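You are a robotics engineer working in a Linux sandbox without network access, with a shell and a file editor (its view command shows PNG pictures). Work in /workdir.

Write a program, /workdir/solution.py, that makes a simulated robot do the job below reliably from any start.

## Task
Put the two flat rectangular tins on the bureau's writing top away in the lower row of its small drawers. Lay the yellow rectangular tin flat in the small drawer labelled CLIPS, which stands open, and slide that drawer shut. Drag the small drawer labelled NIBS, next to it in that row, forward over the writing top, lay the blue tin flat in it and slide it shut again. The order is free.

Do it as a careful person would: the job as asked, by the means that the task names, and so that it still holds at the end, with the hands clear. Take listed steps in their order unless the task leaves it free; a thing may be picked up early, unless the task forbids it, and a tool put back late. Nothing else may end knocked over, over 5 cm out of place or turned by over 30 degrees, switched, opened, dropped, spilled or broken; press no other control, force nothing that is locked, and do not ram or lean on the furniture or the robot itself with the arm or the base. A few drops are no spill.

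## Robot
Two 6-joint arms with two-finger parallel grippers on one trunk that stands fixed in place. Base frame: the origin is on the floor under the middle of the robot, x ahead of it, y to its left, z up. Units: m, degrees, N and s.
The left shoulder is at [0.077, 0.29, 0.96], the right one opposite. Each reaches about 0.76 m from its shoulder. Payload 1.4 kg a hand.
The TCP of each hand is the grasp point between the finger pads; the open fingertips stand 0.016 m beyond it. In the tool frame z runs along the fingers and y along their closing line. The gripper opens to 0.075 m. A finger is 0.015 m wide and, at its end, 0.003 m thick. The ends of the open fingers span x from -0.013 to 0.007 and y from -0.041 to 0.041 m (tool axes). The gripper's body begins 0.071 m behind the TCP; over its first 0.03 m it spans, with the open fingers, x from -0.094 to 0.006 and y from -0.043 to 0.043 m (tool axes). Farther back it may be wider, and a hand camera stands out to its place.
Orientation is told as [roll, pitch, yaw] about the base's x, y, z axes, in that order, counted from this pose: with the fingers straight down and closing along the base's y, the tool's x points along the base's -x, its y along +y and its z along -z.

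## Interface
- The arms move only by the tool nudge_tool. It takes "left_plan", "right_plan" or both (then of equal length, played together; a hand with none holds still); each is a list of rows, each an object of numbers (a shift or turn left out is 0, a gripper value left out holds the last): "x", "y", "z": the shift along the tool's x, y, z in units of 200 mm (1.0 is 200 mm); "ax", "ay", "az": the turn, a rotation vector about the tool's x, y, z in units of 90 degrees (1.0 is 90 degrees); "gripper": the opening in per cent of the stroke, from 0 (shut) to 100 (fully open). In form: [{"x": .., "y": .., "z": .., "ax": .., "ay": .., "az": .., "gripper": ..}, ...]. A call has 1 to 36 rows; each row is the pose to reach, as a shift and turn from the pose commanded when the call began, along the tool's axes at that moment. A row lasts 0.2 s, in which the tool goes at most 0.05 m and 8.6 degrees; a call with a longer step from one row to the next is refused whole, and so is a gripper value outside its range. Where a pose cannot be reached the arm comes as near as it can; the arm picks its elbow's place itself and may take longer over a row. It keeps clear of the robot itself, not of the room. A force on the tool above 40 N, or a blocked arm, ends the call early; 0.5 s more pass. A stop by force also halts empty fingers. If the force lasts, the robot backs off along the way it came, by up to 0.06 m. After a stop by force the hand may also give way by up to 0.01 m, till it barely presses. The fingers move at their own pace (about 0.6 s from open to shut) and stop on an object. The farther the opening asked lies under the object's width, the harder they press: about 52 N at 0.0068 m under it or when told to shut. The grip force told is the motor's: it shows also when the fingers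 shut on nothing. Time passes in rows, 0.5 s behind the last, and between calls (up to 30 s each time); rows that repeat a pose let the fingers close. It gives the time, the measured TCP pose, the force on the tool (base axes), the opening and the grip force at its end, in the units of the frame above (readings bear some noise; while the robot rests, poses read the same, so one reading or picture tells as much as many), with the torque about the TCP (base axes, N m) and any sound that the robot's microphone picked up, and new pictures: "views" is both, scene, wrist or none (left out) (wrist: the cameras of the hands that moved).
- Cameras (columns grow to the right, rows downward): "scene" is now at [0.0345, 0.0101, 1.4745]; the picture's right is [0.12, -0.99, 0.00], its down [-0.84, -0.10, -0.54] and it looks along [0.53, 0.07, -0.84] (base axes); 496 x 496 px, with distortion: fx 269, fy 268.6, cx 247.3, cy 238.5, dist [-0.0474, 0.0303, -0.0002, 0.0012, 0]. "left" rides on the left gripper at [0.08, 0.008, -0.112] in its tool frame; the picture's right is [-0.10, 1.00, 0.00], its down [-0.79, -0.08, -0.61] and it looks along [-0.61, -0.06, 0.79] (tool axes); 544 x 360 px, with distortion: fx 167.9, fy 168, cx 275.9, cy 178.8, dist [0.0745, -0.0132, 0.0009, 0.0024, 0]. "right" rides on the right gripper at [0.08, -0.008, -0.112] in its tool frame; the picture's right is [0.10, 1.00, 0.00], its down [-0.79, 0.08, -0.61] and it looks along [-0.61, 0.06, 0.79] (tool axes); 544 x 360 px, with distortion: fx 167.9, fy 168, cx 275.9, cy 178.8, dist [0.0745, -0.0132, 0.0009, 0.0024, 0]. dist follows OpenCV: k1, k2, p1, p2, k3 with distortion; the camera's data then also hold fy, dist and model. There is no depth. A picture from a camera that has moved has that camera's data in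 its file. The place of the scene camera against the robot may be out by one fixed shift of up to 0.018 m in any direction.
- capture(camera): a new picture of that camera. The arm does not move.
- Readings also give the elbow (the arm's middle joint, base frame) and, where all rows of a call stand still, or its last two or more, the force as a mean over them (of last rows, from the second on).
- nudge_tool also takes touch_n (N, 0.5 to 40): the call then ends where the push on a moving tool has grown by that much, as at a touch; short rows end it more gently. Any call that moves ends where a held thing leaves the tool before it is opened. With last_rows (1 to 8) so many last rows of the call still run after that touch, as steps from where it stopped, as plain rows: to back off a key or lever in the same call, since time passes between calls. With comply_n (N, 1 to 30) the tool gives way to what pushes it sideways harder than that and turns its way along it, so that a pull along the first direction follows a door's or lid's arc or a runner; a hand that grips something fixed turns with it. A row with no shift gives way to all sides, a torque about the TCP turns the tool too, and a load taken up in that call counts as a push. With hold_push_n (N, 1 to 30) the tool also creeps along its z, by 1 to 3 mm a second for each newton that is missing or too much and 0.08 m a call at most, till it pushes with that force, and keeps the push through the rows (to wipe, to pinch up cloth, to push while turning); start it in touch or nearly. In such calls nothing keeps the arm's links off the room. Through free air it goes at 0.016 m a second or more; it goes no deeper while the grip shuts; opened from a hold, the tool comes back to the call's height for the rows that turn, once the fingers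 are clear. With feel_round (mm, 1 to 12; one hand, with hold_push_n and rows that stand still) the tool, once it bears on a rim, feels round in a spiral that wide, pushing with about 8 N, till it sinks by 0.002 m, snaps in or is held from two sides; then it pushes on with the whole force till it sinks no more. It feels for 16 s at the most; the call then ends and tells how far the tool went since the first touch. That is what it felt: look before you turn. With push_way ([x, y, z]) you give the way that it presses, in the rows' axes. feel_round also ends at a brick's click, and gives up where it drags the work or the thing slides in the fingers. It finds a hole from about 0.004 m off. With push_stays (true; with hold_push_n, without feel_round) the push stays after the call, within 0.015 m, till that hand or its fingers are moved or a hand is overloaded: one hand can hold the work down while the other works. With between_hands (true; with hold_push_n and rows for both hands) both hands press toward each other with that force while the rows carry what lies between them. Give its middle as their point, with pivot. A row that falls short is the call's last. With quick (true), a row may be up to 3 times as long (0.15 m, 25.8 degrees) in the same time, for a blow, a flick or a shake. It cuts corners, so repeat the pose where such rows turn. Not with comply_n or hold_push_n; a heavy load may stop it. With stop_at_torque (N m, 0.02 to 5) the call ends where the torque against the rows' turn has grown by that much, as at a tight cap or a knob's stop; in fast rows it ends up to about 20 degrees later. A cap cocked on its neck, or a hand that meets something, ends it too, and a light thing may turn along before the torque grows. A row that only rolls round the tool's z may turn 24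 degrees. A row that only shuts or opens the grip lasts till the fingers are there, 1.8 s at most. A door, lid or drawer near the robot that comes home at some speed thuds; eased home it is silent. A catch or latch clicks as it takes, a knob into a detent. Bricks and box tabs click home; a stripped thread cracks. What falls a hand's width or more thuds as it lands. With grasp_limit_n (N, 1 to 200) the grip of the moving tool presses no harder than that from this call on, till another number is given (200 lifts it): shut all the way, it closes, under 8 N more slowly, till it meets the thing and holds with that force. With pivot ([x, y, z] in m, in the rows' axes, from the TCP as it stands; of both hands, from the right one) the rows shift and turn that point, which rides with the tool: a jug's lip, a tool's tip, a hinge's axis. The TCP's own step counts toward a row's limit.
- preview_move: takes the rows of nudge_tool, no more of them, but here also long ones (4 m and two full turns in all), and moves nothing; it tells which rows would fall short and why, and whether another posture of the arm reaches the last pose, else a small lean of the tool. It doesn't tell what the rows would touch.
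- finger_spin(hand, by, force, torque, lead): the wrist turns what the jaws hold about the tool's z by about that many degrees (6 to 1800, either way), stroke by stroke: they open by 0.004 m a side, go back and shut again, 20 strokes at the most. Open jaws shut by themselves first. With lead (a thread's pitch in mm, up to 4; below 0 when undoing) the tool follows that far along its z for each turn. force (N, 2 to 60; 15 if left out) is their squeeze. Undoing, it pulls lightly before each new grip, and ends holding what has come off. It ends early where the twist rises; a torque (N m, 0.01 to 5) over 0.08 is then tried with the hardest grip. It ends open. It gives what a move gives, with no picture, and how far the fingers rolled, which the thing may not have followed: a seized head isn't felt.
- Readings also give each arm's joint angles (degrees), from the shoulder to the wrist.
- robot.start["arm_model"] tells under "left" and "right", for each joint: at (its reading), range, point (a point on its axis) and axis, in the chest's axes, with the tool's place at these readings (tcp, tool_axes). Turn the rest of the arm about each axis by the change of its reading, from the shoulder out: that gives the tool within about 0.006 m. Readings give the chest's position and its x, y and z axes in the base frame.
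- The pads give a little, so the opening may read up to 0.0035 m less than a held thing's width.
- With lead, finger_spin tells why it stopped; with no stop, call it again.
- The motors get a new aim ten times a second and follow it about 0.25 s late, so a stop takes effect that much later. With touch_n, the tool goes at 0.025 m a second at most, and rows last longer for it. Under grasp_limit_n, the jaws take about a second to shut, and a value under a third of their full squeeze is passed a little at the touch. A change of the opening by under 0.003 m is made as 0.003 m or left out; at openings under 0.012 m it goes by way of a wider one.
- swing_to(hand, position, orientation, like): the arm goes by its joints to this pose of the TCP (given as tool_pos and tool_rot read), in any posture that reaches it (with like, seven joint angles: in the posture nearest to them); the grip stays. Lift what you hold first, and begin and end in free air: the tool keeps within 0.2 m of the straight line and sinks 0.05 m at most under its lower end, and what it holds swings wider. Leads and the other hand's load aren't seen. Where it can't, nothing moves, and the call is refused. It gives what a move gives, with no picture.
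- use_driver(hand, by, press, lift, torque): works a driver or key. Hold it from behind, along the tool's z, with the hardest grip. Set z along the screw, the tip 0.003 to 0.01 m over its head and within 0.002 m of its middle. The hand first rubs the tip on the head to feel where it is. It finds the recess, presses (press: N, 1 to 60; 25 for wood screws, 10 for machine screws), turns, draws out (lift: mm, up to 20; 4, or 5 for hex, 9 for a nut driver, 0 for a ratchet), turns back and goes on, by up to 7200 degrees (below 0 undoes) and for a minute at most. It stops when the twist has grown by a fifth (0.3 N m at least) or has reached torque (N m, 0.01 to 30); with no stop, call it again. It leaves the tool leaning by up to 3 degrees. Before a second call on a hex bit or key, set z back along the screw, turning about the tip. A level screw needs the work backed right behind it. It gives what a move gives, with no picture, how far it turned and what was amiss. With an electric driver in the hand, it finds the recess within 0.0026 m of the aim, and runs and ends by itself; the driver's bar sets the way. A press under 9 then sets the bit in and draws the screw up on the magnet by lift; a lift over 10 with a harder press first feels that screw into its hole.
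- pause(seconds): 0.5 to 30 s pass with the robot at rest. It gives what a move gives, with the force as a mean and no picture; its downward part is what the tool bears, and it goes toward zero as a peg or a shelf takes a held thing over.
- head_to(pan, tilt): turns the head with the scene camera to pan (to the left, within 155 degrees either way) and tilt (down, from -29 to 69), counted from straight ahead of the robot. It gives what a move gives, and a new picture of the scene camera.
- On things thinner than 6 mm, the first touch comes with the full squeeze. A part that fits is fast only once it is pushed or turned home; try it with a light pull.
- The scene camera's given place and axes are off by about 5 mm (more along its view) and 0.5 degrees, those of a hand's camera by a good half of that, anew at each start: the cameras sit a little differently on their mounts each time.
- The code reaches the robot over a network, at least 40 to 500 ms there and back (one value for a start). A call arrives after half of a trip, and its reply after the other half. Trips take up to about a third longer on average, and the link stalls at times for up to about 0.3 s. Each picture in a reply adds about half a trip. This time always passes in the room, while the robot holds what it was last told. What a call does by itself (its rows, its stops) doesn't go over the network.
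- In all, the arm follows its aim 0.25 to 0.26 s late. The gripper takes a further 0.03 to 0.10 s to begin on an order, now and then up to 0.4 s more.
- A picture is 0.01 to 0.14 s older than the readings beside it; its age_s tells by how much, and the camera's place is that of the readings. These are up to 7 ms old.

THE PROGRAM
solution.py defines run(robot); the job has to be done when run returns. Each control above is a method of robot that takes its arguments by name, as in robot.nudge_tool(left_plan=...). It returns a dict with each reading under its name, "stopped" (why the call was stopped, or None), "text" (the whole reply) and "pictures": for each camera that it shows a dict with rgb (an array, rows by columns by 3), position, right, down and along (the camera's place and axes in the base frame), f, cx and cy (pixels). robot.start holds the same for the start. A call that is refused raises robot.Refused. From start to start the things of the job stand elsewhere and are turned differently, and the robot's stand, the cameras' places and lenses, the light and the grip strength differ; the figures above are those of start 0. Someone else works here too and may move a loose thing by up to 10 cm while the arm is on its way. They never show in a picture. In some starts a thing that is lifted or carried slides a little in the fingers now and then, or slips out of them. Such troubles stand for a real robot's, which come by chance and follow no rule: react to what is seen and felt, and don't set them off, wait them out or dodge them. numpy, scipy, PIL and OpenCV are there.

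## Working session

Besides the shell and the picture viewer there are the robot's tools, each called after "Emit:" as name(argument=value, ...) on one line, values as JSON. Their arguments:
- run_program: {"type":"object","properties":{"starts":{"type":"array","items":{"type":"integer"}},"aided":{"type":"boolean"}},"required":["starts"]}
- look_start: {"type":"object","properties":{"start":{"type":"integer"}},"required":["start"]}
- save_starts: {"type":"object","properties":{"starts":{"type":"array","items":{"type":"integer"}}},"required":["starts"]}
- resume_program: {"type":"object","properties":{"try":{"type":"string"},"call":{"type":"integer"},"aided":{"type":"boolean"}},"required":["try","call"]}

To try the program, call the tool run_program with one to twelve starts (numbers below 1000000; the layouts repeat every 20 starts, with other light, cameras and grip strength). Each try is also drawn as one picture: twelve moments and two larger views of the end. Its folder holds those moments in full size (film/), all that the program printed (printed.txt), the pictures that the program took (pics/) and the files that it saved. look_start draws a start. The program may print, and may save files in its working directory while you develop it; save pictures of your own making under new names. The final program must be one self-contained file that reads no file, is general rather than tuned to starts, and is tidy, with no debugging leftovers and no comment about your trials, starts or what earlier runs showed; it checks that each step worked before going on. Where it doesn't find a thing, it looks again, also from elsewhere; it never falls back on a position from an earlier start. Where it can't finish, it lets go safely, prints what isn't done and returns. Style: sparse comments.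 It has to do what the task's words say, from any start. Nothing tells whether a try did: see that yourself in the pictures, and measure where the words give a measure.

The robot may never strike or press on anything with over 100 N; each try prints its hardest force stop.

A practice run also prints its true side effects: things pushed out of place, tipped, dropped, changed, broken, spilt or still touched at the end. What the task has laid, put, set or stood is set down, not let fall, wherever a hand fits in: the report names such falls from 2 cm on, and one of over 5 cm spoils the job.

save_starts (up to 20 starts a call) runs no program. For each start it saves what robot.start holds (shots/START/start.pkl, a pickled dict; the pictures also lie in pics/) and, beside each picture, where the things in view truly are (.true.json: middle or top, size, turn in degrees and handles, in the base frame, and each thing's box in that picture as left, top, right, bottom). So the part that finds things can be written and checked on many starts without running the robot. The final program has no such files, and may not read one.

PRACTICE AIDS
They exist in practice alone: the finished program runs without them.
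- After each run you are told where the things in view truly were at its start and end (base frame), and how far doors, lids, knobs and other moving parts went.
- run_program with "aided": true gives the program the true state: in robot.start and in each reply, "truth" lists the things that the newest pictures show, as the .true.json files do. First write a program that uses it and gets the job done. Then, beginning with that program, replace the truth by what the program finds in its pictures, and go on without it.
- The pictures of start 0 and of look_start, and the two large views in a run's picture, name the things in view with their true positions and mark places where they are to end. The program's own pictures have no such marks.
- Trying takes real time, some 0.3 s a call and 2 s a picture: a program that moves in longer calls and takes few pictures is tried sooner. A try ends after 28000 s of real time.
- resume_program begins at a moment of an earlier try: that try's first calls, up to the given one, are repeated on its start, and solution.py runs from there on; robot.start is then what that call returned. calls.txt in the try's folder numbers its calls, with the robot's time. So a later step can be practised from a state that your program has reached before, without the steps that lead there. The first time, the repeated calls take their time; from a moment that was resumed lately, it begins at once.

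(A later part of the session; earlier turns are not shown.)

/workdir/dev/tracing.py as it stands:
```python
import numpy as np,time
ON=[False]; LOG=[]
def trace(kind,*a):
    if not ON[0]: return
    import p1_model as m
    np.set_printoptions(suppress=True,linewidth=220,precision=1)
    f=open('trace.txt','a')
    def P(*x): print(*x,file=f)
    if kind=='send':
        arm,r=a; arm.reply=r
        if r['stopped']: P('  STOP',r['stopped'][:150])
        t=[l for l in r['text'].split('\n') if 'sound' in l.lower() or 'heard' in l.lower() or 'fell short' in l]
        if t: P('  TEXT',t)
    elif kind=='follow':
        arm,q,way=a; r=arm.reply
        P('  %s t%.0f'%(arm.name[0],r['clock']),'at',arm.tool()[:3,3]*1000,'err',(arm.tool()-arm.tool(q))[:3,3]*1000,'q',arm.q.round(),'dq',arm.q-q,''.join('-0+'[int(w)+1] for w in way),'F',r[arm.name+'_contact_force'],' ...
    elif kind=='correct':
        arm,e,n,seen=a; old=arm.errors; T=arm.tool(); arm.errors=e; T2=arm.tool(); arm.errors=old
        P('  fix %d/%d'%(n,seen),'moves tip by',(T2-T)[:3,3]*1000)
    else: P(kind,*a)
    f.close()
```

```bash
cd /workdir/dev && cat p1_model.py p2_see.py
```

```text
"""Puts the yellow tin away in the CLIPS drawer and the blue tin in the NIBS drawer of the bureau.

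The bureau's frame has its origin on the floor under the middle of the shut NIBS front,
x into the bureau, y to the left, z up. Lengths are in metres, angles in degrees.
"""
import cv2
import numpy as np
from scipy.spatial.transform import Rotation

TOP = 0.775
TOP_X, TOP_Y = (-0.285, 0.0), (-0.395, 0.243)
COLUMN = {"CLIPS": 0.15, "NIBS": 0.0}
TRAVEL = 0.112
FLOOR = 0.794
RIM = 0.8645
KNOB_Z = 0.806
LABEL_HALF = (0.0465, 0.0099)
LABEL_Z = (0.8397, 0.9247)
TIN_HALF = np.array([0.030, 0.022, 0.007])

FULL_GAP = 0.075
FINGERS_DOWN = np.diag([-1.0, 1.0, -1.0])
UPPER_ARM, FOREARM, WRIST, ELBOW_STRAIGHT = 0.264, 0.2522, 0.074, 13.76
WRIST_IN_TOOL = np.array([-0.044, 0.0, -0.1663])
JOINT_LOW = np.array([-140.0, -80.0, 27.0, -84.0, 10.0, -113.0])
JOINT_HIGH = np.array([140.0, 110.0, 168.0, 84.0, 170.0, 113.0])
UP = np.array([0.0, 0.0, 1.0])
PARKED = np.array([0.0, -45, 140, 25, 90, 0])

FAR_END = (0.013, 0.005)
HOVER = 0.04
RELEASE = 0.01
KNOB_GAP = 0.042


from tracing import trace  # BUILD-DROP
class Failure(Exception):
    """A step could not be done."""


# ---------------------------------------------------------------- geometry

def turn(axis, angle):
    a = np.radians(np.asarray(angle, float))
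    i, j = [(1, 2), (2, 0), (0, 1)][axis]
    R = np.zeros(a.shape + (3, 3))
    R[..., axis, axis] = 1
    R[..., i, i] = R[..., j, j] = np.cos(a)
    R[..., j, i] = np.sin(a)
    R[..., i, j] = -np.sin(a)
    return R


def pose(position, R):
    position = np.asarray(position, float)
    T = np.zeros(np.broadcast_shapes(position.shape[:-1], R.shape[:-2]) + (4, 4))
    T[..., :3, :3], T[..., :3, 3], T[..., 3, 3] = R, position, 1
    return T


def inverse(T):
    R = np.swapaxes(T[..., :3, :3], -1, -2)
    return pose(-(R @ T[..., :3, 3:])[..., 0], R)


def apply(T, points):
    return points @ np.swapaxes(T[..., :3, :3], -1, -2) + T[..., None, :3, 3]


def shifted(T, shift):
    return pose(T[..., :3, 3] + shift, T[..., :3, :3])


def nudged(T, change):
    """Shifted by the first three numbers and leaned forward by the fourth."""
    return pose(T[..., :3, 3] + change[..., :3], T[..., :3, :3] @ turn(1, -change[..., 3]))


def from_twist(v):
    return pose(v[..., :3], Rotation.from_rotvec(v[..., 3:], degrees=True).as_matrix())


def to_twist(T):
    return np.concatenate([T[..., :3, 3], Rotation.from_matrix(T[..., :3, :3]).as_rotvec(degrees=True)], -1)


def heading(T):
    return np.degrees(np.arctan2(T[..., 1, 0], T[..., 0, 0]))


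def tool_pose(position, tilt, yaw, roll=0.0):
    """Fingers leaning from straight down toward the direction yaw."""
    return pose(position, turn(2, yaw) @ turn(1, -np.asarray(tilt)) @ FINGERS_DOWN @ turn(2, roll))


def line(A, B, count):
    s = np.linspace(0, 1, count + 1)[1:, None]
    return A @ from_twist(to_twist(inverse(A) @ B) * s)


def travel(A, B):
    """The size of a move in metres; a turn of 5 degrees counts like 0.02 m."""
    twist = to_twist(inverse(A) @ B)
    return np.maximum(np.linalg.norm(twist[..., :3], axis=-1), 0.004 * np.linalg.norm(twist[..., 3:], axis=-1))


def resample(rows, at):
    first = np.minimum(at.astype(int), rows.shape[-2] - 2)
    return rows[..., first, :] + (rows[..., first + 1, :] - rows[..., first, :]) * (at - first)[:, None]


def grid(*axes):
    return [a.ravel() for a in np.meshgrid(*axes, indexing="ij")]


# ---------------------------------------------------------------- the arm's model

def shoulder(side):
    return np.array([0.06, 0.3 * side, 0.96])


def links(side, q):
    """The tool's pose, and the middles of the shoulder, elbow, wrist, roll joint and wrist motor."""
    j1, j2, j3, j4, j5, j6 = np.moveaxis(q, -1, 0)
    plane = turn(2, -side * j1)
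    start = shoulder(side) + 0.02 * plane[..., 0]
    elbow = start + UPPER_ARM * (plane @ turn(1, j2))[..., 2]
    wrist = elbow + FOREARM * (plane @ turn(1, j2 + j3 - ELBOW_STRAIGHT))[..., 2]
    last = plane @ turn(1, j2 + j3 + j4)
    centre = wrist + WRIST * last[..., 2]
    R = last @ turn(0, side * (90 - j5)) @ turn(2, -side * j6)
    joints = np.stack([start, elbow, wrist, centre, centre - 0.06 * last[..., 0]], -2)
    return pose(centre - R @ WRIST_IN_TOOL, R), joints


def forward(side, q):
    return links(side, q)[0]


def solve(side, T):
    """Joint angles with the elbow up; beyond its reach the elbow is straight."""
    R = T[..., :3, :3]
    centre = T[..., :3, 3] + R @ WRIST_IN_TOOL - shoulder(side)
    azimuth = np.degrees(np.arctan2(centre[..., 1], centre[..., 0]))
    local = turn(2, -azimuth) @ R
    pitch = np.arctan2(local[..., 0, 2], local[..., 2, 2]) % (2 * np.pi)
    out = np.hypot(centre[..., 0], centre[..., 1]) - 0.02 - WRIST * np.sin(pitch)
    up = centre[..., 2] - WRIST * np.cos(pitch)
    bend = np.arccos(np.clip((out ** 2 + up ** 2 - UPPER_ARM ** 2 - FOREARM ** 2) / (2 * UPPER_ARM * FOREARM), -1, 1))
    j2 = np.degrees(np.arctan2(out, up) - np.arctan2(FOREARM * np.sin(bend), UPPER_ARM + FOREARM * np.cos(bend)))
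    j3 = np.degrees(bend) + ELBOW_STRAIGHT
    rest = turn(1, -np.degrees(pitch)) @ local
    j5 = 90 + side * np.degrees(np.arcsin(np.clip(rest[..., 1, 2], -1, 1)))
    j6 = side * np.degrees(np.arctan2(rest[..., 0, 1], rest[..., 0, 0]))
    return np.stack([-side * azimuth, j2, j3, np.degrees(pitch) - j2 - j3, j5, j6], -1)


def joint_room(q):
    return np.minimum(q - JOINT_LOW, JOINT_HIGH - q).min(-1)


def finger_section(z):
    """The back edge's x and the thickness of a finger at the tool's z; its straight edge is at x = 0.007."""
    back = np.interp(-z, [-0.016, 0.007, 0.027, 0.04, 0.049, 0.055], [-0.006, -0.024, -0.043, -0.058, -0.077, -0.094])
    return back, np.interp(-z, [-0.013, 0.015, 0.045, 0.055], [0.0016, 0.0069, 0.0197, 0.023])


def finger_points(gap):
    z = np.array([0.016, 0.008, 0, -0.008, -0.017, -0.026, -0.034, -0.041, -0.048, -0.055, -0.063, -0.07])
    back, thick = finger_section(z)
    return np.vstack([np.c_[0.007 + (back - 0.007) * across, side * (gap / 2 + thick * outer), z]
                      for side in (1, -1) for across in (0, 0.5, 1) for outer in (0, 1)])


def hand_balls():
    """Middles and radii of balls in the tool's frame that outline the hand's body and its camera."""
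    balls = [(x, y, z, 0) for x, y, z in zip(*grid(np.linspace(0.006, -0.094, 6), np.linspace(-0.043, 0.043, 5), [-0.064]))]
    balls += [(x, y, -0.09, 0) for x, y in zip(*grid([0.006, -0.044, -0.094], [-0.043, 0.043]))]
    balls += [(-0.044, 0, z, 0.03) for z in (-0.115, -0.14, -0.165)] + [(-0.084, 0, -0.1, 0.013)]
    balls += [(x, 0, -0.117, 0.007) for x in np.arange(-0.005, 0.07, 0.013)]
    balls += [(0.085, y, -0.117, 0.017) for y in (-0.008, 0.008)]
    return np.array(balls)[:, :3], np.array(balls)[:, 3]


def arm_balls(joints):
    start, elbow, wrist, centre, motor = np.moveaxis(joints, -2, 0)
    places = [start + (elbow - start) * s for s in (0.35, 0.6, 0.8, 1)]
    places += [elbow + (wrist - elbow) * s for s in (0.25, 0.5, 0.75, 1)]
    places += [centre, motor, motor + (wrist - centre) * 0.45]
    return np.stack(places, -2), np.array([0.04, 0.04, 0.05, 0.055, 0.05, 0.04, 0.04, 0.045, 0.035, 0.042, 0.042])


def tin_points():
    x, y, z = grid(np.linspace(-1, 1, 7), np.linspace(-1, 1, 5), [-1, 1])
    return np.c_[x, y, z][(abs(x) == 1) | (abs(y) == 1)] * TIN_HALF


def box_distance(points, boxes):
    """Signed distance of each point from the nearest box (x0, x1, y0, y1, z0, z1), up to 0.12."""
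    x, y, z = (np.array(c, np.float32) for c in np.moveaxis(points, -1, 0))
    boxes = np.array(boxes, np.float32).reshape(-1, 6)
    low, high = np.array([(c.min(), c.max()) for c in (x, y, z)]).T
    best = np.full(x.shape, 0.12, np.float32)
    for x0, x1, y0, y1, z0, z1 in boxes[((boxes[:, ::2] < high + 0.12) & (boxes[:, 1::2] > low - 0.12)).all(1)]:
        a, b, c = np.maximum(x0 - x, x - x1), np.maximum(y0 - y, y - y1), np.maximum(z0 - z, z - z1)
        outside = np.sqrt(np.maximum(a, 0) ** 2 + np.maximum(b, 0) ** 2 + np.maximum(c, 0) ** 2)
        np.minimum(best, outside + np.minimum(np.maximum(a, np.maximum(b, c)), 0), out=best)
    return best


ROBOT_BOXES = [(-0.06, 0.16, -0.4, 0.4, 0.86, 0.9), (-0.075, 0.005, -0.04, 0.04, 0.0, 1.6),
               (0.01, 0.11, 0.25, 0.35, 0.9, 0.99), (0.01, 0.11, -0.35, -0.25, 0.9, 0.99)]
DESK_BOX = (TOP_X[0], 0.2, TOP_Y[0], TOP_Y[1], 0.0, TOP)


def knob_box(y, z, slid=0.0):
    return (-slid - 0.026, -slid, y - 0.011, y + 0.011, z - 0.011, z + 0.011)


def drawer_boxes(name, slid):
    """Front, two sides and knob."""
    y, x = COLUMN[name], -slid
    return [(x, x + 0.018, y - 0.073, y + 0.073, 0.783, RIM),
            (x, x + 0.15, y - 0.07, y - 0.062, 0.785, 0.85), (x, x + 0.15, y + 0.062, y + 0.07, 0.785, 0.85),
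            knob_box(y, KNOB_Z, slid)]


# The upper drawers, the other lower ones, the cupboard with its knobs, and the sideboard beside the bureau.
CABINET_BOXES = [(0, 0.2, -0.38, 0.23, RIM, 0.96), (0, 0.2, -0.38, -0.075, TOP, 0.87),
                 (-0.022, 0.2, -0.395, 0.243, 0.955, 1.8), (-0.054, 0, -0.13, -0.02, 1.04, 1.076),
                 (-0.26, 0.2, 0.35, 1.3, 0.0, 0.82), (0.0, 0.2, 0.35, 1.3, 0.8, 1.25), knob_box(-0.15, KNOB_Z)]
CABINET_BOXES += [knob_box(y, KNOB_Z + 0.085) for y in (0.15, 0, -0.15, -0.3)]
OTHER_THINGS_BOX = (TOP_X[0], 0, TOP_Y[0], -0.16, TOP, 0.81)
HAND_BALLS, TIN_POINTS = hand_balls(), tin_points()
from p1_model import *  # BUILD-DROP


# ---------------------------------------------------------------- pictures

class View:
    """A picture with its lens and the pose that is told for its camera."""

    def __init__(self, picture):
        self.rgb = np.asarray(picture["rgb"], np.float32)
        u, _, v = np.linalg.svd(np.array([picture["right"], picture["down"], picture["along"]]).T)
        self.T = pose(picture["position"], u @ v)
        self.focus = np.array([picture["f"], picture.get("fy", picture["f"])])
        self.centre = np.array([picture["cx"], picture["cy"]])
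        self.dist = np.array(picture.get("dist", np.zeros(5)), float)
        self.free = np.ones(self.rgb.shape[:2], np.float32)
        self.openings = {}

    def pixels(self, points):
        depth = np.maximum(points[..., 2], 1e-3)
        x, y = points[..., 0] / depth + 1e3 * (points[..., 2] <= 1e-3), points[..., 1] / depth
        r = np.minimum(x * x + y * y, 4.0)
        k1, k2, p1, p2, k3 = self.dist
        gain = 1 + r * (k1 + r * (k2 + r * k3)) + 2 * (p1 * np.clip(y, -2, 2) + p2 * np.clip(x, -2, 2))
        return np.stack([x * gain + p2 * r, y * gain + p1 * r], -1) * self.focus + self.centre

    def shows(self, uv):
        return sample(self.free, uv) > 0.99

    def mix(self, red, green, blue, blur=0.7):
        return cv2.GaussianBlur(self.rgb @ np.float32([red, green, blue]), (0, 0), blur)

    def paper(self, blur=0.7):
        """High on labels, on their ink as on their paper, and low on wood."""
        return self.mix(-1, 0, 1.37, blur)


def sample(image, uv):
    flat = np.clip(uv, -9, 9999).reshape(-1, 2).astype(np.float32)
    padded = np.pad(flat, ((0, -len(flat) % 1024), (0, 0))).reshape(-1, 1024, 2)
    values = cv2.remap(image, padded, None, cv2.INTER_LINEAR)
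    return values.reshape((-1,) + image.shape[2:])[:len(flat)].reshape(uv.shape[:-1] + image.shape[2:])


def hidden(eye, points, boxes):
    eye = eye[..., None, :]
    result = np.zeros((points - eye).shape[:-1], bool)
    for box in np.reshape(boxes, (-1, 3, 2)):
        s = (box - eye[..., None]) / (points - eye + 1e-9)[..., None]
        enter, leave = s.min(-1).max(-1), s.max(-1).min(-1)
        result |= (enter < leave) & (enter < 0.985) & (leave > 0)
    return result


def detail(camera, points, normal):
    """Grows with the number of pixels that a patch at each point takes up."""
    sight = camera[..., None, :3, 3] - points
    return np.maximum(sight @ normal, 0) / np.linalg.norm(sight, axis=-1) ** 3


def search(score, spread, count=400, rounds=5, seed=0):
    """The best parameters near zero, by drawing ever closer round the best ones so far."""
    rng = np.random.default_rng(seed)
    best, width = np.zeros((1, len(spread))), 1.0
    for _ in range(rounds):
        drawn = best[rng.integers(len(best), size=count)] + rng.normal(size=(count, len(spread))) * spread * width
        drawn = np.vstack([best, drawn])
        best, width = drawn[np.argsort(-score(drawn))[:8]], width * 0.55
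    return best[0]


def fit_edges(view, image, place, start, covariance, reaches, contrast, first=None, within=1.0):
    """Fits a model to the edges of a picture that are brighter inside than outside.

    place(parameters) gives points on the model's edges, points further along them and points
    outside them, in the camera's frame. Returns the parameters, their covariance and the edges found.
    """
    p, prior = np.array(start if first is None else first, float), np.linalg.inv(covariance)
    steps = np.sqrt(np.diag(covariance)) * 0.01
    for reach in reaches:
        uv, ahead, outside = view.pixels(place(p))
        normal = (ahead - uv)[:, ::-1] * [1, -1]
        normal *= (np.sign(((outside - uv) * normal).sum(1)) / (np.linalg.norm(normal, axis=1) + 1e-9))[:, None]
        offsets = np.arange(-reach - 1.5, reach + 1.6, 0.5)
        track = uv[:, None] + normal[:, None] * offsets[:, None]
        profile = sample(image, track)
        drop = profile[:, :-4] - profile[:, 4:]
        peaks = drop[:, 1:-1] * (drop[:, 1:-1] >= np.maximum(drop[:, :-2], drop[:, 2:]))
        at = 1 + np.argmax(peaks * np.exp(-0.35 * (offsets[3:-3] / reach) ** 2), axis=1)
        before, peak, after = (drop[np.arange(len(uv)), at + k] for k in (-1, 0, 1))
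        miss = offsets[at + 2] + 0.25 * np.clip((after - before) / np.maximum(2 * peak - before - after, 1e-6), -2, 2)
        good = view.shows(track).all(1) & (peak > contrast) & (peak >= np.maximum(before, after))
        J = np.stack([((view.pixels(place(p + d)[0]) - uv) * normal).sum(1) / d.sum() for d in np.diag(steps)], 1)
        move = np.zeros(len(p))
        for scale in (reach, reach / 2, reach / 4, reach / 4):
            weight = good * np.minimum(peak / (3 * contrast), 1) / (1 + ((miss - J @ move) / max(scale, 0.5)) ** 2) ** 2
            information = prior + (J.T * weight) @ J
            move = np.linalg.solve(information, (J.T * weight) @ miss - prior @ (p - start))
        p = p + move
    return p, np.linalg.inv(information), good & (abs(miss - J @ move) < within)


# ---------------------------------------------------------------- the bureau's labels

def label_edges(slid):
    """Points on the rims of the eight labels, points further along the rims and points outside them."""
    rim = [((0, s, side), (0, 0, side)) for s in np.linspace(-0.88, 0.88, 9) for side in (1, -1)]
    rim += [((0, side, s), (0, side, 0)) for s in np.linspace(-0.55, 0.55, 3) for side in (1, -1)]
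    points, outward = np.array(rim).transpose(1, 0, 2)
    middles = np.array([(0.0, y, z) for z in LABEL_Z for y in (0.15, 0, -0.15, -0.3)])
    middles[:2, 0] = -np.asarray(slid)
    points = (middles[:, None] + points * (0, *LABEL_HALF)).reshape(-1, 3)
    outward = np.tile(outward, (8, 1))
    return np.stack([points, points + 0.002 * np.cross(outward, (1, 0, 0)), points + 0.004 * outward])


def contrast_along(view, image, inside, outside):
    """How much brighter the picture is at the inside points, and where it shows both kinds."""
    uv = view.pixels(np.stack([inside, outside]))
    values = sample(image, uv)
    return values[0] - values[1], view.shows(uv).all(0)


def find_bureau(view):
    """The bureau's pose from a head picture, and the number of its labels that are seen there."""
    image, cell = view.paper(), 0.005
    xs, ys = np.arange(0.25, 1.1, cell), np.arange(-0.9, 0.9, cell)
    plane = np.stack(np.meshgrid(xs, ys, [0], indexing="ij"), -1)[:, :, 0]
    best, found = -1, None
    for yaw in range(-180, 180, 3):
        frame, total = pose(view.T[:3, 3] * (1, 1, 0), turn(2, yaw)), 0
        for z in LABEL_Z:
            uv = view.pixels(apply(inverse(view.T) @ shifted(frame, z * UP), plane))
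            flat = sample(image, uv)
            bar, gap = cv2.blur(flat, (15, 1)), cv2.blur(flat, (5, 1))
            around = np.max([np.roll(bar, 6, 0), np.roll(bar, -6, 0), np.roll(gap, 15, 1), np.roll(gap, -15, 1)], 0)
            label = np.sqrt(np.clip(bar - around, 0, 40) * cv2.erode(sample(view.free, uv), np.ones((5, 19))))
            total += sum(np.roll(label, -round(y / cell), 1) for y in (0.15, 0, -0.15, -0.3))
            if z == LABEL_Z[0]:
                total += np.roll(label, (round(TRAVEL / cell), -30), (0, 1)) - np.roll(label, -30, 1)
        if total.max() > best:
            best, found = total.max(), frame @ pose(plane.reshape(-1, 3)[total.argmax()], np.eye(3))
    edges = label_edges((TRAVEL, 0))

    def bureau(p):
        return found @ pose((p[0], p[1], 0), turn(2, p[2]))

    p, _, agree = fit_edges(view, image, lambda p: apply(inverse(view.T) @ bureau(p), edges),
                            np.zeros(3), np.diag([0.01, 0.01, 2]) ** 2, (2, 2), 4)
    return bureau(p), int((agree.reshape(8, -1).mean(1) > 0.55).sum())


# ---------------------------------------------------------------- the hand in its own picture

def hand_outline(gap):
    """Convex parts that cover the hand."""
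    fingers = np.split(finger_points(gap), 2)
    blocks = [((0.007, -0.094), 0.024 + gap / 2, (-0.06, -0.071)), ((0.007, -0.094), 0.045, (-0.064, -0.09)),
              ((-0.014, -0.07), 0.03, (-0.09, -0.16))]
    return fingers + [np.c_[tuple(grid(x, (-y, y), z))] for x, y, z in blocks]


def blank_out(view, parts, grow):
    covered = np.zeros(view.free.shape, np.uint8)
    for points in parts:
        cv2.fillConvexPoly(covered, cv2.convexHull(view.pixels(points).round().astype(np.int32)), 1)
    view.free *= 1 - cv2.dilate(covered, cv2.getStructuringElement(cv2.MORPH_ELLIPSE, (2 * grow + 1,) * 2))


def fit_mount(view, mount, side):
    """Where a hand's camera truly sits on the tool, from the outline of the open fingers."""
    def outline(step):
        outer, inner = np.linspace(-0.052, 0.012, 17) + step, np.linspace(-0.026, 0.011, 12) + step
        back = np.interp(inner, [-0.035, 0.002, 0.012], [-0.041, -0.0175, -0.008])
        one = np.vstack([np.c_[0.007 + 0 * outer, FULL_GAP / 2 + finger_section(outer)[1], outer],
                         np.c_[back, FULL_GAP / 2 + 0 * inner, inner]])
        slide = [(0.007, side * y + step, -0.0642) for y in np.linspace(0.006, 0.02, 5)]
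        return np.vstack([one, one * (1, -1, 1), slide])

    outward = np.repeat([(0, 1, 0), (0, -1, 0), (0, -1, 0), (0, 1, 0), (0, 0, 1)], [17, 12, 17, 12, 5], 0)
    edges = np.stack([outline(0), outline(0.0005), outline(0) + 0.002 * outward])
    image, spread = view.mix(-2, 0, 1), np.array([0.003, 0.003, 0.004, 0.25, 0.25, 0.25])

    def score(p):
        to_camera = inverse(mount @ from_twist(p))
        contrast, _ = contrast_along(view, image, apply(to_camera, 2 * edges[0] - edges[2]), apply(to_camera, edges[2]))
        return np.clip(contrast, -60, 60).mean(1)

    first = search(score, spread * (1.3, 1.3, 1.3, 0, 0, 0))
    p, _, agree = fit_edges(view, image, lambda p: apply(inverse(mount @ from_twist(p)), edges),
                            np.zeros(6), np.diag(spread) ** 2, (4, 3, 2), 15, first)
    return mount @ from_twist(p), agree.mean()


# ---------------------------------------------------------------- the tins

def tin_edges():
    """Points on a tin's edges, the edges' directions and the normals of the two faces at each."""
    rows = []
    for axis, count in enumerate((10, 8, 1)):
        along, first, second = np.roll(np.eye(3), -axis, 0)
        for a, b, s in zip(*grid((1, -1), (1, -1), np.linspace(-1, 1, count + 2)[1:-1])):
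            rows.append([(a * first + b * second) * (TIN_HALF - 0.0015) + s * along * TIN_HALF, along, a * first, b * second])
    return np.array(rows).transpose(1, 0, 2)


def on_outline(T):
    """Which of the edges' points bound a tin that has the pose T in the camera's frame."""
    points, _, first, second = TIN_EDGES
    sight = inverse(T)[..., None, :3, 3] - points
    return ((sight * first).sum(-1) > 0) != ((sight * second).sum(-1) > 0)


TIN_EDGES = tin_edges()


def tint(view, camera, colour):
    """How yellow or blue each pixel is against the wood of the writing top."""
    x, y = grid(np.linspace(-0.27, -0.01, 14), np.linspace(-0.38, 0.23, 30))
    uv = view.pixels(apply(inverse(camera), np.c_[x, y, 0 * x + TOP]))
    uv = uv[view.shows(uv)]
    wood = np.median(sample(view.rgb, uv) if len(uv) > 30 else view.rgb[view.free > 0], 0) + 1
    more, less = np.eye(3)[[1, 2] if colour == "yellow" else [2, 0]] / wood
    return 100 * view.mix(*(more - less)) / (view.mix(*(more + less)) + 0.4)


def fit_tin(view, image, place, spread, shown=None):
    """Fits place(parameters), the tin's pose in the camera's frame; also gives the share of its outline that fits."""
    points, along, first, second = TIN_EDGES
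    outward = (first + second) * 0.003
    shown = np.ones(len(points), bool) if shown is None else shown

    def measure(p):
        T = place(p)
        contrast, seen = contrast_along(view, image, apply(T, points - outward), apply(T, points + outward))
        return contrast, seen & on_outline(T) & shown, on_outline(T)

    def score(p):
        contrast, seen, outline = measure(p)
        return (np.clip(contrast, -10, 30) * seen).sum(1) / outline.sum(1)

    p = search(score, spread, 500, 6)
    edges = np.stack([points, points + 0.002 * along, points + outward])[:, measure(p)[1]]
    if edges.shape[1] < 8:
        return p, 0.0, 0.0
    millimetre = 0.001 * view.focus[0] / max(place(p)[2, 3], 0.07)
    p, _, agree = fit_edges(view, image, lambda p: apply(place(p), edges), p, np.diag(spread) ** 2, (4, 3, 3), 3,
                            within=0.7 + millimetre)
    _, seen, outline = measure(p)
    return p, agree.mean(), seen.sum() / outline.sum()


def find_tin(view, camera, colour, region, screens):
    """A tin that lies flat within region (x0, x1, y0, y1, height), and how well it is seen."""
    image = tint(view, camera, colour)
    x0, x1, y0, y1, z = region
    xs, ys = np.arange(x0, x1, 0.004), np.arange(y0, y1, 0.004)
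    plane = np.c_[(*grid(xs, ys, [z + 0.011]),)]
    uv = view.pixels(apply(inverse(camera), plane))
    shown = view.shows(uv) & ~hidden(camera[:3, 3], plane, screens)
    flat = (np.clip(sample(image, uv), 0, 45) * shown).reshape(len(xs), -1)
    heat = (cv2.GaussianBlur(flat, (0, 0), 3.5) - 0.7 * cv2.GaussianBlur(flat, (0, 0), 10)).ravel()
    best = None, 0.0
    for _ in range(4):
        if heat.max() < 5:
            break
        middle = np.append(plane[heat.argmax(), :2], z + TIN_HALF[2])
        heat[np.linalg.norm(plane - middle, axis=1) < 0.04] = 0

        def lying(p):
            return pose(middle + p * (1, 1, 0), turn(2, p[..., 2]))

        p, _, _ = fit_tin(view, image, lambda p: inverse(camera) @ lying(p), np.array([0.011, 0.011, 60]))
        shown = ~hidden(camera[:3, 3], apply(lying(p), TIN_EDGES[0] * (1.1, 1.1, 1) + 0.001 * UP), screens)
        q, fits, seen = fit_tin(view, image, lambda q: inverse(camera) @ lying(p + q), np.array([0.003, 0.003, 6]), shown)
        tin = lying(p + q)
        uv = view.pixels(apply(inverse(camera) @ tin, tin_points() * 0.85))
        coloured = (sample(image, uv) > 22)[view.shows(uv)].sum() > 10
        if coloured and fits > 0.7 and fits * seen > max(best[1], 0.35) and detail(camera, tin[None, :3, 3], UP) > 2.5:
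            best = tin, fits * seen
    return best


def drawer_opening(view, camera, name, screens):
    """How far a drawer stands out, from its label; None where the label isn't seen well."""
    image, index = view.paper(), list(COLUMN).index(name)
    edges = label_edges((0, 0)).reshape(3, 8, -1, 3)[:, index]
    slid = np.arange(-0.002, TRAVEL + 0.006, 0.001)
    rims, beside = (e - slid[:, None, None] * (1, 0, 0) for e in edges[::2])
    contrast, seen = contrast_along(view, image, *apply(inverse(camera), np.stack([2 * rims - beside, beside])))
    seen &= ~hidden(camera[:3, 3], rims.reshape(-1, 3), screens).reshape(seen.shape)
    best = np.argmax((np.clip(contrast, -20, 20) * seen).sum(1))
    if seen[best].mean() < 0.4:
        return None
    p, doubt, agree = fit_edges(view, image, lambda p: apply(inverse(camera), edges[:, seen[best]] - p * (1, 0, 0)),
                                slid[[best]], np.array([[0.005 ** 2]]), (3, 2), 6)
    return float(p[0]) if agree.mean() > 0.7 and doubt[0, 0] < 0.001 ** 2 else None
```

```bash
cd /workdir/dev && cat p3_arm.py p4_plan.py
```

```text
from p2_see import *  # BUILD-DROP


# ---------------------------------------------------------------- the arms

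class Arm:
    """Moves one arm by its joints and keeps track of where its hand truly is."""

    def __init__(self, robot, name):
        self.robot, self.name, self.side = robot, name, 1 if name == "left" else -1
        self.note(robot.start)
        self.command = self.reading.copy()
        self.lag = np.zeros((2, 6))
        self.bureau = np.eye(4)
        self.errors = np.zeros(10)
        self.doubt = np.diag([1.0, 1.0, 1.2, 2.5, 2.5, 2.0, 0.016, 0.016, 0.0015, 0.8]) ** 2
        self.located, self.held, self.width = False, None, 0.0
        self.mount, self.mount_fit = inverse(self.reading) @ View(robot.start["pictures"][name]).T, 0.0
        self.told_mount = self.mount
        self.lens = self.masked(robot.start["pictures"][name])

    def note(self, reply):
        R = Rotation.from_euler("xyz", reply[self.name + "_tool_rot"], degrees=True).as_matrix()
        self.reading = pose(reply[self.name + "_tool_pos"], R @ FINGERS_DOWN)
        self.q = solve(self.side, self.reading)
        self.gap = reply[self.name + "_finger_gap"]

    def calibrate(self, picture):
        if self.mount_fit < 0.92 and self.gap > FULL_GAP - 0.001:
            mount, fit = fit_mount(View(picture), self.told_mount, self.side)
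            if fit > self.mount_fit:
                self.mount, self.mount_fit = mount, fit

    def frame(self, errors):
        """The bureau's pose in the base frame; errors holds six joint offsets and four corrections of that pose."""
        return self.bureau @ pose(errors[..., 6:9], turn(2, errors[..., 9]))

    def tool(self, q=None):
        return inverse(self.frame(self.errors)) @ forward(self.side, (self.q if q is None else q) + self.errors[:6])

    def joints(self, T):
        return solve(self.side, self.frame(self.errors) @ T) - self.errors[:6]

    def distance(self, point):
        return np.linalg.norm((apply(self.frame(self.errors), np.array([point]))[0] - shoulder(self.side))[:2])

    def trailing(self, q, way):
        """How far friction keeps the joints behind their command when they move that way."""
        reach = np.linalg.norm(forward(self.side, q)[..., :2, 3] - shoulder(self.side)[:2], axis=-1)[..., None]
        friction = np.array([0.2, 0.05, 0.45, 0.35, 0.35, 0.3]) + reach * (0, 1.1, 0, 0, 0, 0)
        return np.array([0, -0.05, -0.2, 0, 0, 0]) + way * friction + np.where(way > 0, *self.lag)

    def send(self, poses, gap=None, **options):
        for first in range(0, len(poses), 36):
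            part = poses[first:first + 36]
            twists = to_twist(inverse(self.command) @ part) / ((0.2,) * 3 + (90,) * 3)
            rows = [dict(zip(("x", "y", "z", "ax", "ay", "az"), map(float, twist))) for twist in twists]
            if gap is not None:
                rows[0]["gripper"] = float(np.clip(100 * gap / FULL_GAP, 0, 100))
            reply = self.robot.nudge_tool(**{self.name + "_plan": rows}, views="none", **options)
            self.note(reply)
            trace("send", self, reply)  # BUILD-DROP
            if reply["stopped"]:
                passed = np.concatenate([line(A, B, 10) for A, B in zip([self.command, *part], part)])
                self.command = passed[np.argmin(travel(passed, self.reading))]
                return reply["stopped"]
            self.command = part[-1]
        return None

    def follow(self, path, step=0.025, gap=None, free=True, **options):
        """Goes through joint poses, at step metres a row, slowly at both ends. Returns why it was stopped."""
        corners = np.vstack([self.q, path])
        fine = resample(corners, np.linspace(0, len(corners) - 1, 20 * len(corners)))
        poses = forward(self.side, fine)
        gone = np.append(0, np.cumsum(travel(poses[:-1], poses[1:]) + 1e-9))
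        count = int(np.ceil(gone[-1] / step)) + 3
        pace = np.minimum(np.minimum(np.arange(1, count + 1) / 2, np.arange(count, 0, -1) / 3.5), 1)
        Q = resample(fine, np.interp(np.cumsum(pace) / pace.sum() * gone[-1], gone, np.arange(len(fine))))
        lead, turned, way, commands = solve(self.side, self.command) - self.q, self.q, np.zeros(6), []
        for q in np.vstack([Q, Q[-1], Q[-1]]):
            moves = abs(q - turned) > 0.06
            way, turned = np.where(moves, np.sign(q - turned), way), np.where(moves, q, turned)
            change = np.where(way != 0, self.trailing(q, way) - lead, 0)
            lead = lead + np.clip(change, -0.7, 0.7)
            commands.append(q + lead)
        stopped = self.send(forward(self.side, np.array(commands)), gap, **options)
        if free and not stopped:
            self.lag += 0.85 * np.clip(Q[-1] - self.q, -1.5, 1.5) * [way > 0, way < 0]
            self.lag = np.clip(self.lag, -2.5, 2.5)
        trace("follow", self, Q[-1], way)  # BUILD-DROP
        return stopped

    def settle(self, q, within=0.0015):
        for _ in range(3):
            if travel(forward(self.side, q), self.reading) < within:
                break
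            self.follow([q], 0.005)

    def grip(self, gap, force=25):
        return self.send(self.command[None], gap, grasp_limit_n=force)

    def picture(self):
        return self.masked(self.robot.capture(camera=self.name)["pictures"][self.name])

    def masked(self, picture):
        self.calibrate(picture)
        view = View(picture)
        blank_out(view, [apply(inverse(self.mount), part) for part in hand_outline(self.gap)], 3)
        return view

    def correct(self, view, slid, screens):
        """Improves the joint offsets and the bureau's pose from the labels in view."""
        self.doubt[:6, :6] += np.eye(6) * 0.15 ** 2
        edges, camera = label_edges(slid), self.tool() @ self.mount
        edges = edges[:, ~hidden(camera[:3, 3], edges[0], screens)]
        if view.shows(view.pixels(apply(inverse(camera), edges[0]))).sum() < 15:
            return False

        def to_camera(p):
            return inverse(forward(self.side, self.q + p[..., :6]) @ self.mount) @ self.frame(p)

        root, image = np.linalg.cholesky(self.doubt), view.paper(1.0)

        def score(z):
            T = to_camera(self.errors + z @ root.T)
            contrast, seen = contrast_along(view, image, apply(T, 2 * edges[0] - edges[2]), apply(T, edges[2]))
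            return (np.clip(contrast, -30, 30) * seen).sum(1) - 12 * (z ** 2).sum(1)

        first = self.errors + search(score, np.ones(10), 600, 7) @ root.T
        errors, doubt, agree = fit_edges(view, view.paper(), lambda p: apply(to_camera(p), edges),
                                         self.errors, self.doubt, (3, 2, 2), 6, first)
        seen = view.shows(view.pixels(apply(to_camera(errors), edges[0]))).sum()
        trace("correct", self, errors, agree.sum(), seen)  # BUILD-DROP
        if agree.sum() < max(15, 0.5 * seen):
            return False
        self.errors, self.doubt, self.located = errors, doubt, True
        return True
from p3_arm import *  # BUILD-DROP


# ---------------------------------------------------------------- planning

class Desk:
    """What is known of the drawers and the tins, in the bureau's frame."""

    def __init__(self):
        self.slid = {"CLIPS": TRAVEL, "NIBS": 0.0}
        self.tins = {}

    def changed(self, **slid):
        other = Desk()
        other.slid, other.tins = {**self.slid, **slid}, dict(self.tins)
        return other

    def drawers(self, without=None):
        return [box for name, slid in self.slid.items() if name != without for box in drawer_boxes(name, slid)]

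    def screens(self, without=None):
        return self.drawers(without) + CABINET_BOXES[:3]

    def floors(self):
        return [DESK_BOX] + [(-slid, 0.05, COLUMN[name] - 0.07, COLUMN[name] + 0.07, TOP, FLOOR)
                             for name, slid in self.slid.items()]

    def obstacles(self, without=None):
        boxes = CABINET_BOXES + self.drawers(without) + [OTHER_THINGS_BOX]
        for colour, tin in self.tins.items():
            if colour != without:
                corners = apply(tin, TIN_POINTS)
                boxes.append(tuple(np.c_[corners.min(0), corners.max(0)].ravel()))
        return boxes


def clearance(arm, q, desk, gap, held=None, without=None, may_rest=False):
    """The least room round the arm; with may_rest, fingers and tin may touch what they would stand on."""
    T, joints = links(arm.side, q + arm.errors[:6])
    to_bureau = inverse(arm.frame(arm.errors))
    obstacles, floors = desk.obstacles(without), desk.floors()
    tips = finger_points(gap) if held is None else np.vstack([finger_points(gap), apply(held, TIN_POINTS)])
    room = box_distance(apply(to_bureau @ T, tips), obstacles if may_rest else obstacles + floors).min(-1)
    for middles, radii in ((apply(T, HAND_BALLS[0]), HAND_BALLS[1] + 0.003), arm_balls(joints)):
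        room = np.minimum(room, (box_distance(apply(to_bureau, middles), obstacles + floors) - radii).min(-1))
    own = box_distance(apply(T, np.vstack([tips[::12], HAND_BALLS[0][-14:]])), ROBOT_BOXES).min(-1) - 0.03
    return np.minimum(np.minimum(room, own), 0.03 + 0.01 * (joint_room(q) - 3))


def evolve(score, spread, count, rounds, seed=0):
    """The best parameters near zero, by differential evolution."""
    rng = np.random.default_rng(seed)
    pool = rng.normal(size=(2 * count, len(spread))) * spread
    pool[0] = 0
    scores = score(pool)
    for _ in range(rounds):
        order = np.argsort(-scores)[:count]
        pool, scores = pool[order], scores[order]
        good, a, b = (pool[rng.integers(n, size=count)] for n in (count // 6, count, count))
        trial = pool + rng.uniform(0.4, 0.9, (count, 1)) * (good - pool + a - b)
        results = score(trial)
        pool[results > scores], scores = trial[results > scores], np.maximum(scores, results)
    return pool[np.argmax(scores)]


def reach_yaw(arm, point):
    """The direction from the arm's shoulder to a point, in the bureau's frame."""
    way = np.asarray(point) - apply(inverse(arm.frame(arm.errors)), shoulder(arm.side)[None])[0]
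    return np.degrees(np.arctan2(way[1], way[0]))


def route(arm, desk, goal, gap, held=None, without=None, margin=0.02):
    """Joint poses that lead to goal, clear of everything."""
    ends = np.array([arm.q, goal])
    T = arm.tool(ends)
    end_room = clearance(arm, ends, desk, gap, held, without)
    at = np.r_[np.arange(8) / 8, 1 + np.arange(18) / 18, 2 + np.arange(9) / 8]

    def corners(p):
        vias = np.clip(arm.joints(nudged(T, p.reshape(-1, 2, 4))), np.minimum(JOINT_LOW, ends.min(0)), JOINT_HIGH)
        return np.stack([ends[0] + 0 * vias[:, 0], vias[:, 0], vias[:, 1], goal + 0 * vias[:, 0]], 1)

    def lack(p):
        Q = resample(corners(p), at)
        steps = np.linalg.norm(np.diff(arm.tool(Q)[..., :3, 3], axis=1), axis=-1)
        gone = np.pad(np.cumsum(steps, 1), ((0, 0), (1, 0)))
        wanted = np.minimum(np.minimum(end_room[0] + 0.2 * gone, end_room[1] + 0.2 * (gone[:, -1:] - gone)), margin)
        room = clearance(arm, Q, desk, gap, held, without)
        return np.maximum(wanted - room, 0), gone[:, -1], room.min(1)

    def score(p):
        short, length, _ = lack(p + lift)
        return -(20 * short.max(1) + 40 * short.mean(1) + length)

    if lack(np.zeros(8))[0].max() < 0.002:
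        return goal[None]
    for seed, height in enumerate((0.03, 0.08, 0.14)):
        lift = np.array([-0.5 * height, 0, height, 0] * 2)
        p = evolve(score, np.array([0.025, 0.02, 0.03, 6] * 2), 24, 8, seed) + lift
        if lack(p)[2][0] > min(end_room.min(), 0.5 * margin) - 0.003:
            return corners(p)[0, 1:]
    raise Failure("no free way for the %s arm" % arm.name)


def lookout(arm, desk, probes, normal, margin, seed):
    """A joint pose from which the hand's camera sees the probes and the labels well."""
    rng = np.random.default_rng(seed)
    places = rng.uniform((-0.42, -0.15, 0.86), (-0.05, 0.26, 1.06), (4000, 3))
    yaw = np.clip(reach_yaw(arm, probes.mean(0)), -45, 45)
    T = tool_pose(places, *rng.uniform((5, yaw - 45, -80), (70, yaw + 45, 80), (4000, 3)).T)
    q = arm.joints(T)
    q = q[joint_room(q) > 8][:1200]
    q = q[clearance(arm, q, desk, FULL_GAP) > min(margin, 0.06)]
    camera = arm.tool(q) @ arm.mount

    def sight(points, facing, enough):
        seen = arm.lens.shows(arm.lens.pixels(apply(inverse(camera), points)))
        seen &= ~hidden(camera[:, :3, 3], points, desk.screens())
        return (seen * np.sqrt(np.minimum(detail(camera, points, facing) / enough, 1))).mean(1)

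    labels = sight(label_edges(list(desk.slid.values()))[0, ::5], np.array([-1.0, 0, 0]), 10)
    score = sight(probes, normal, 10) + np.minimum(labels, 0.4) - 0.0012 * abs(q - arm.q).max(1)
    if not len(q):
        raise Failure("the %s hand has no place to look from" % arm.name)
    return q[np.argmax(score + rng.normal(0, 0.08 * min(seed, 1), len(q)))]


def grasp(side, tilt, along):
    """The tool's pose on a flat tin, in its frame: heading along side quarter turns, tips just off the top."""
    T = tool_pose(np.zeros(3), tilt, 90.0 * np.asarray(side))
    corner = turn(2, 90.0 * np.asarray(side))[..., 0] * np.asarray(along)[..., None] + (0.001 - TIN_HALF[2]) * UP
    return shifted(T, corner - T[..., :3, :3] @ (0.007, 0, 0.016))


def grip_width(side):
    return 2 * TIN_HALF[1 - side % 2]


def open_width(side):
    return min(grip_width(side) + 0.022, FULL_GAP)


def backed(T, height):
    """Drawn back along the fingers until it is so much higher."""
    return shifted(T, T[..., :3, 2] * (height / np.minimum(T[..., 2:3, 2], -0.5)))


def grasp_room(arm, desk, colour, T, side):
    """The clearance of grasp poses together with the way down to them."""
    q = arm.joints(np.stack([backed(T, h) for h in (0, 0.02, HOVER)]))
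    room = np.where(joint_room(q).min(0) > 2, 1.0, -1.0)
    if (room > 0).any():
        room[room > 0] = clearance(arm, q[:, room > 0], desk, open_width(side), without=colour, may_rest=True).min(0)
    return room


def grasps(arm, desk, colour, tin):
    """All (side, tilt, along, clearance) with which the arm can take a tin."""
    found = []
    for side in range(4):
        tilt, along = grid(np.arange(5, 55, 5.0), FAR_END[side % 2] - np.array([0, 0.01, 0.02, 0.028]))
        room = grasp_room(arm, desk, colour, tin @ grasp(side, tilt, along), side)
        found += [(side, t, a, r) for t, a, r in zip(tilt, along, room) if r > 0.003]
    return found


def laying(arm, desk, name, held, width):
    """The tool's pose that brings a held tin lowest into a drawer, and how far its middle then still has to sink."""
    aim = np.array([-0.045, COLUMN[name], 0])
    yaw = np.clip(reach_yaw(arm, aim), -25, 25)
    lowest = np.vstack([apply(held, TIN_POINTS), finger_points(width)[::12]])

    def poses(p):
        T = tool_pose(aim + np.clip(p[..., :3], -0.04, 0.04) * (1, 1, 0), 50 + p[..., 3], yaw + p[..., 4], p[..., 5])
        return shifted(T, (FLOOR - apply(T, lowest)[..., 2].min(-1) + np.maximum(p[..., 2], 0))[..., None] * UP)

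    def cost(p):
        T = poses(p)
        q, tin = arm.joints(T), T @ held
        room = clearance(arm, q, desk, width + RELEASE, held, may_rest=True)
        short = np.maximum(0.0045 - room, 0) + 0.0003 * np.maximum(6 - joint_room(q), 0)
        short += 0.1 * np.maximum(apply(tin, TIN_POINTS)[..., 0].max(-1) + 0.018, 0)
        steep = 0.002 * np.maximum(np.degrees(np.arccos(np.minimum(abs(tin[..., 2, 2]), 1))) - 48, 0)
        sink = tin[..., 2, 3] - FLOOR - TIN_HALF[2]
        return sink + 0.5 * np.maximum(p[..., 2], 0) + 6 * short + steep + 0.03 * abs(T[..., 2, 1]) - 0.1 * room, sink, room

    p = evolve(lambda p: -cost(p)[0], np.array([0.014, 0.012, 0.01, 10, 10, 6]), 48, 35)
    _, sink, room = cost(p)
    return poses(p), sink if room > 0.002 else np.inf


def way_in(arm, desk, goal, held, width):
    """The tool's poses above the drawer and halfway down to goal."""
    def poses(p):
        middle, above = np.moveaxis(nudged(goal, p.reshape(-1, 2, 4)), 1, 0)
        rise = (RIM + 0.012 - apply(above @ held, TIN_POINTS)[..., 2].min(-1))[:, None] * UP
        return np.stack([shifted(above, rise), shifted(middle, rise / 2), goal + 0 * above], 1)

    spread = np.array([0.012, 0.005, 0.012, 6, 0.016, 0.008, 0, 9])

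    def score(p):
        Q = resample(arm.joints(poses(p)), np.linspace(0, 1.9, 12))
        room = np.minimum(clearance(arm, Q, desk, width + RELEASE, held, may_rest=True), 0.016)
        return 3 * np.minimum(room - np.linspace(0.004, 0, 12), 0.008).min(1) + room.mean(1) - 0.0001 * ((p / (spread + 1e-9)) ** 2).sum(1)

    return poses(evolve(score, spread, 36, 25))[0, :2]


def on_knob(name, slid, p):
    """The tool pinching a knob, swung round its axis by p[0] and away from it by p[1]."""
    R = turn(0, p[..., 0]) @ tool_pose(np.zeros(3), 60 - p[..., 1], 0)[..., :3, :3] @ turn(0, np.clip(p[..., 2], -8, 8))
    return pose((-slid - 0.019, COLUMN[name], KNOB_Z) - R @ (-0.003, 0, 0.004), R)


def on_front(name, slid, p):
    """The shut fingertips against a drawer's front."""
    T = tool_pose(np.zeros(3), 60 + p[..., 2], p[..., 3], p[..., 4])
    tips = apply(T, finger_points(0))
    place = np.stack([-slid - tips[..., 0].max(-1), COLUMN[name] + np.clip(p[..., 0], -0.052, 0.052),
                      0.83 + np.clip(p[..., 1], -0.02, 0.02)], -1)
    return shifted(T, place - T[..., :3, 2] * (0, 0.016, 0.016))


def handling(arm, desk, name, hold, spread, gap):
    """The best parameters of hold (on_knob or on_front) for a drawer's whole travel, and their clearance."""
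    def room(p):
        result = 1.0
        for slid in np.linspace(0, TRAVEL + 0.025, 5):
            T = hold(name, slid, p)
            q = arm.joints(T)
            result = np.minimum(result, clearance(arm, q, desk, gap, without=name))
            parts = drawer_boxes(name, slid)[:1] if hold is on_knob else drawer_boxes(name, slid)[3:]
            tips = box_distance(apply(T, finger_points(gap)), parts).min(-1)
            result = np.minimum(result, tips + 0.008 * (hold is on_knob))
        return result

    def score(p):
        shut = hold(name, 0, p)
        ease = np.minimum(joint_room(arm.joints(shut)), 20)
        return np.minimum(room(p), 0.015) + 0.0003 * ease + 0.015 * shut[..., 0, 2]

    p = evolve(score, np.array(spread, float), 36, 14)
    return p, float(room(p)), float(score(p))
```

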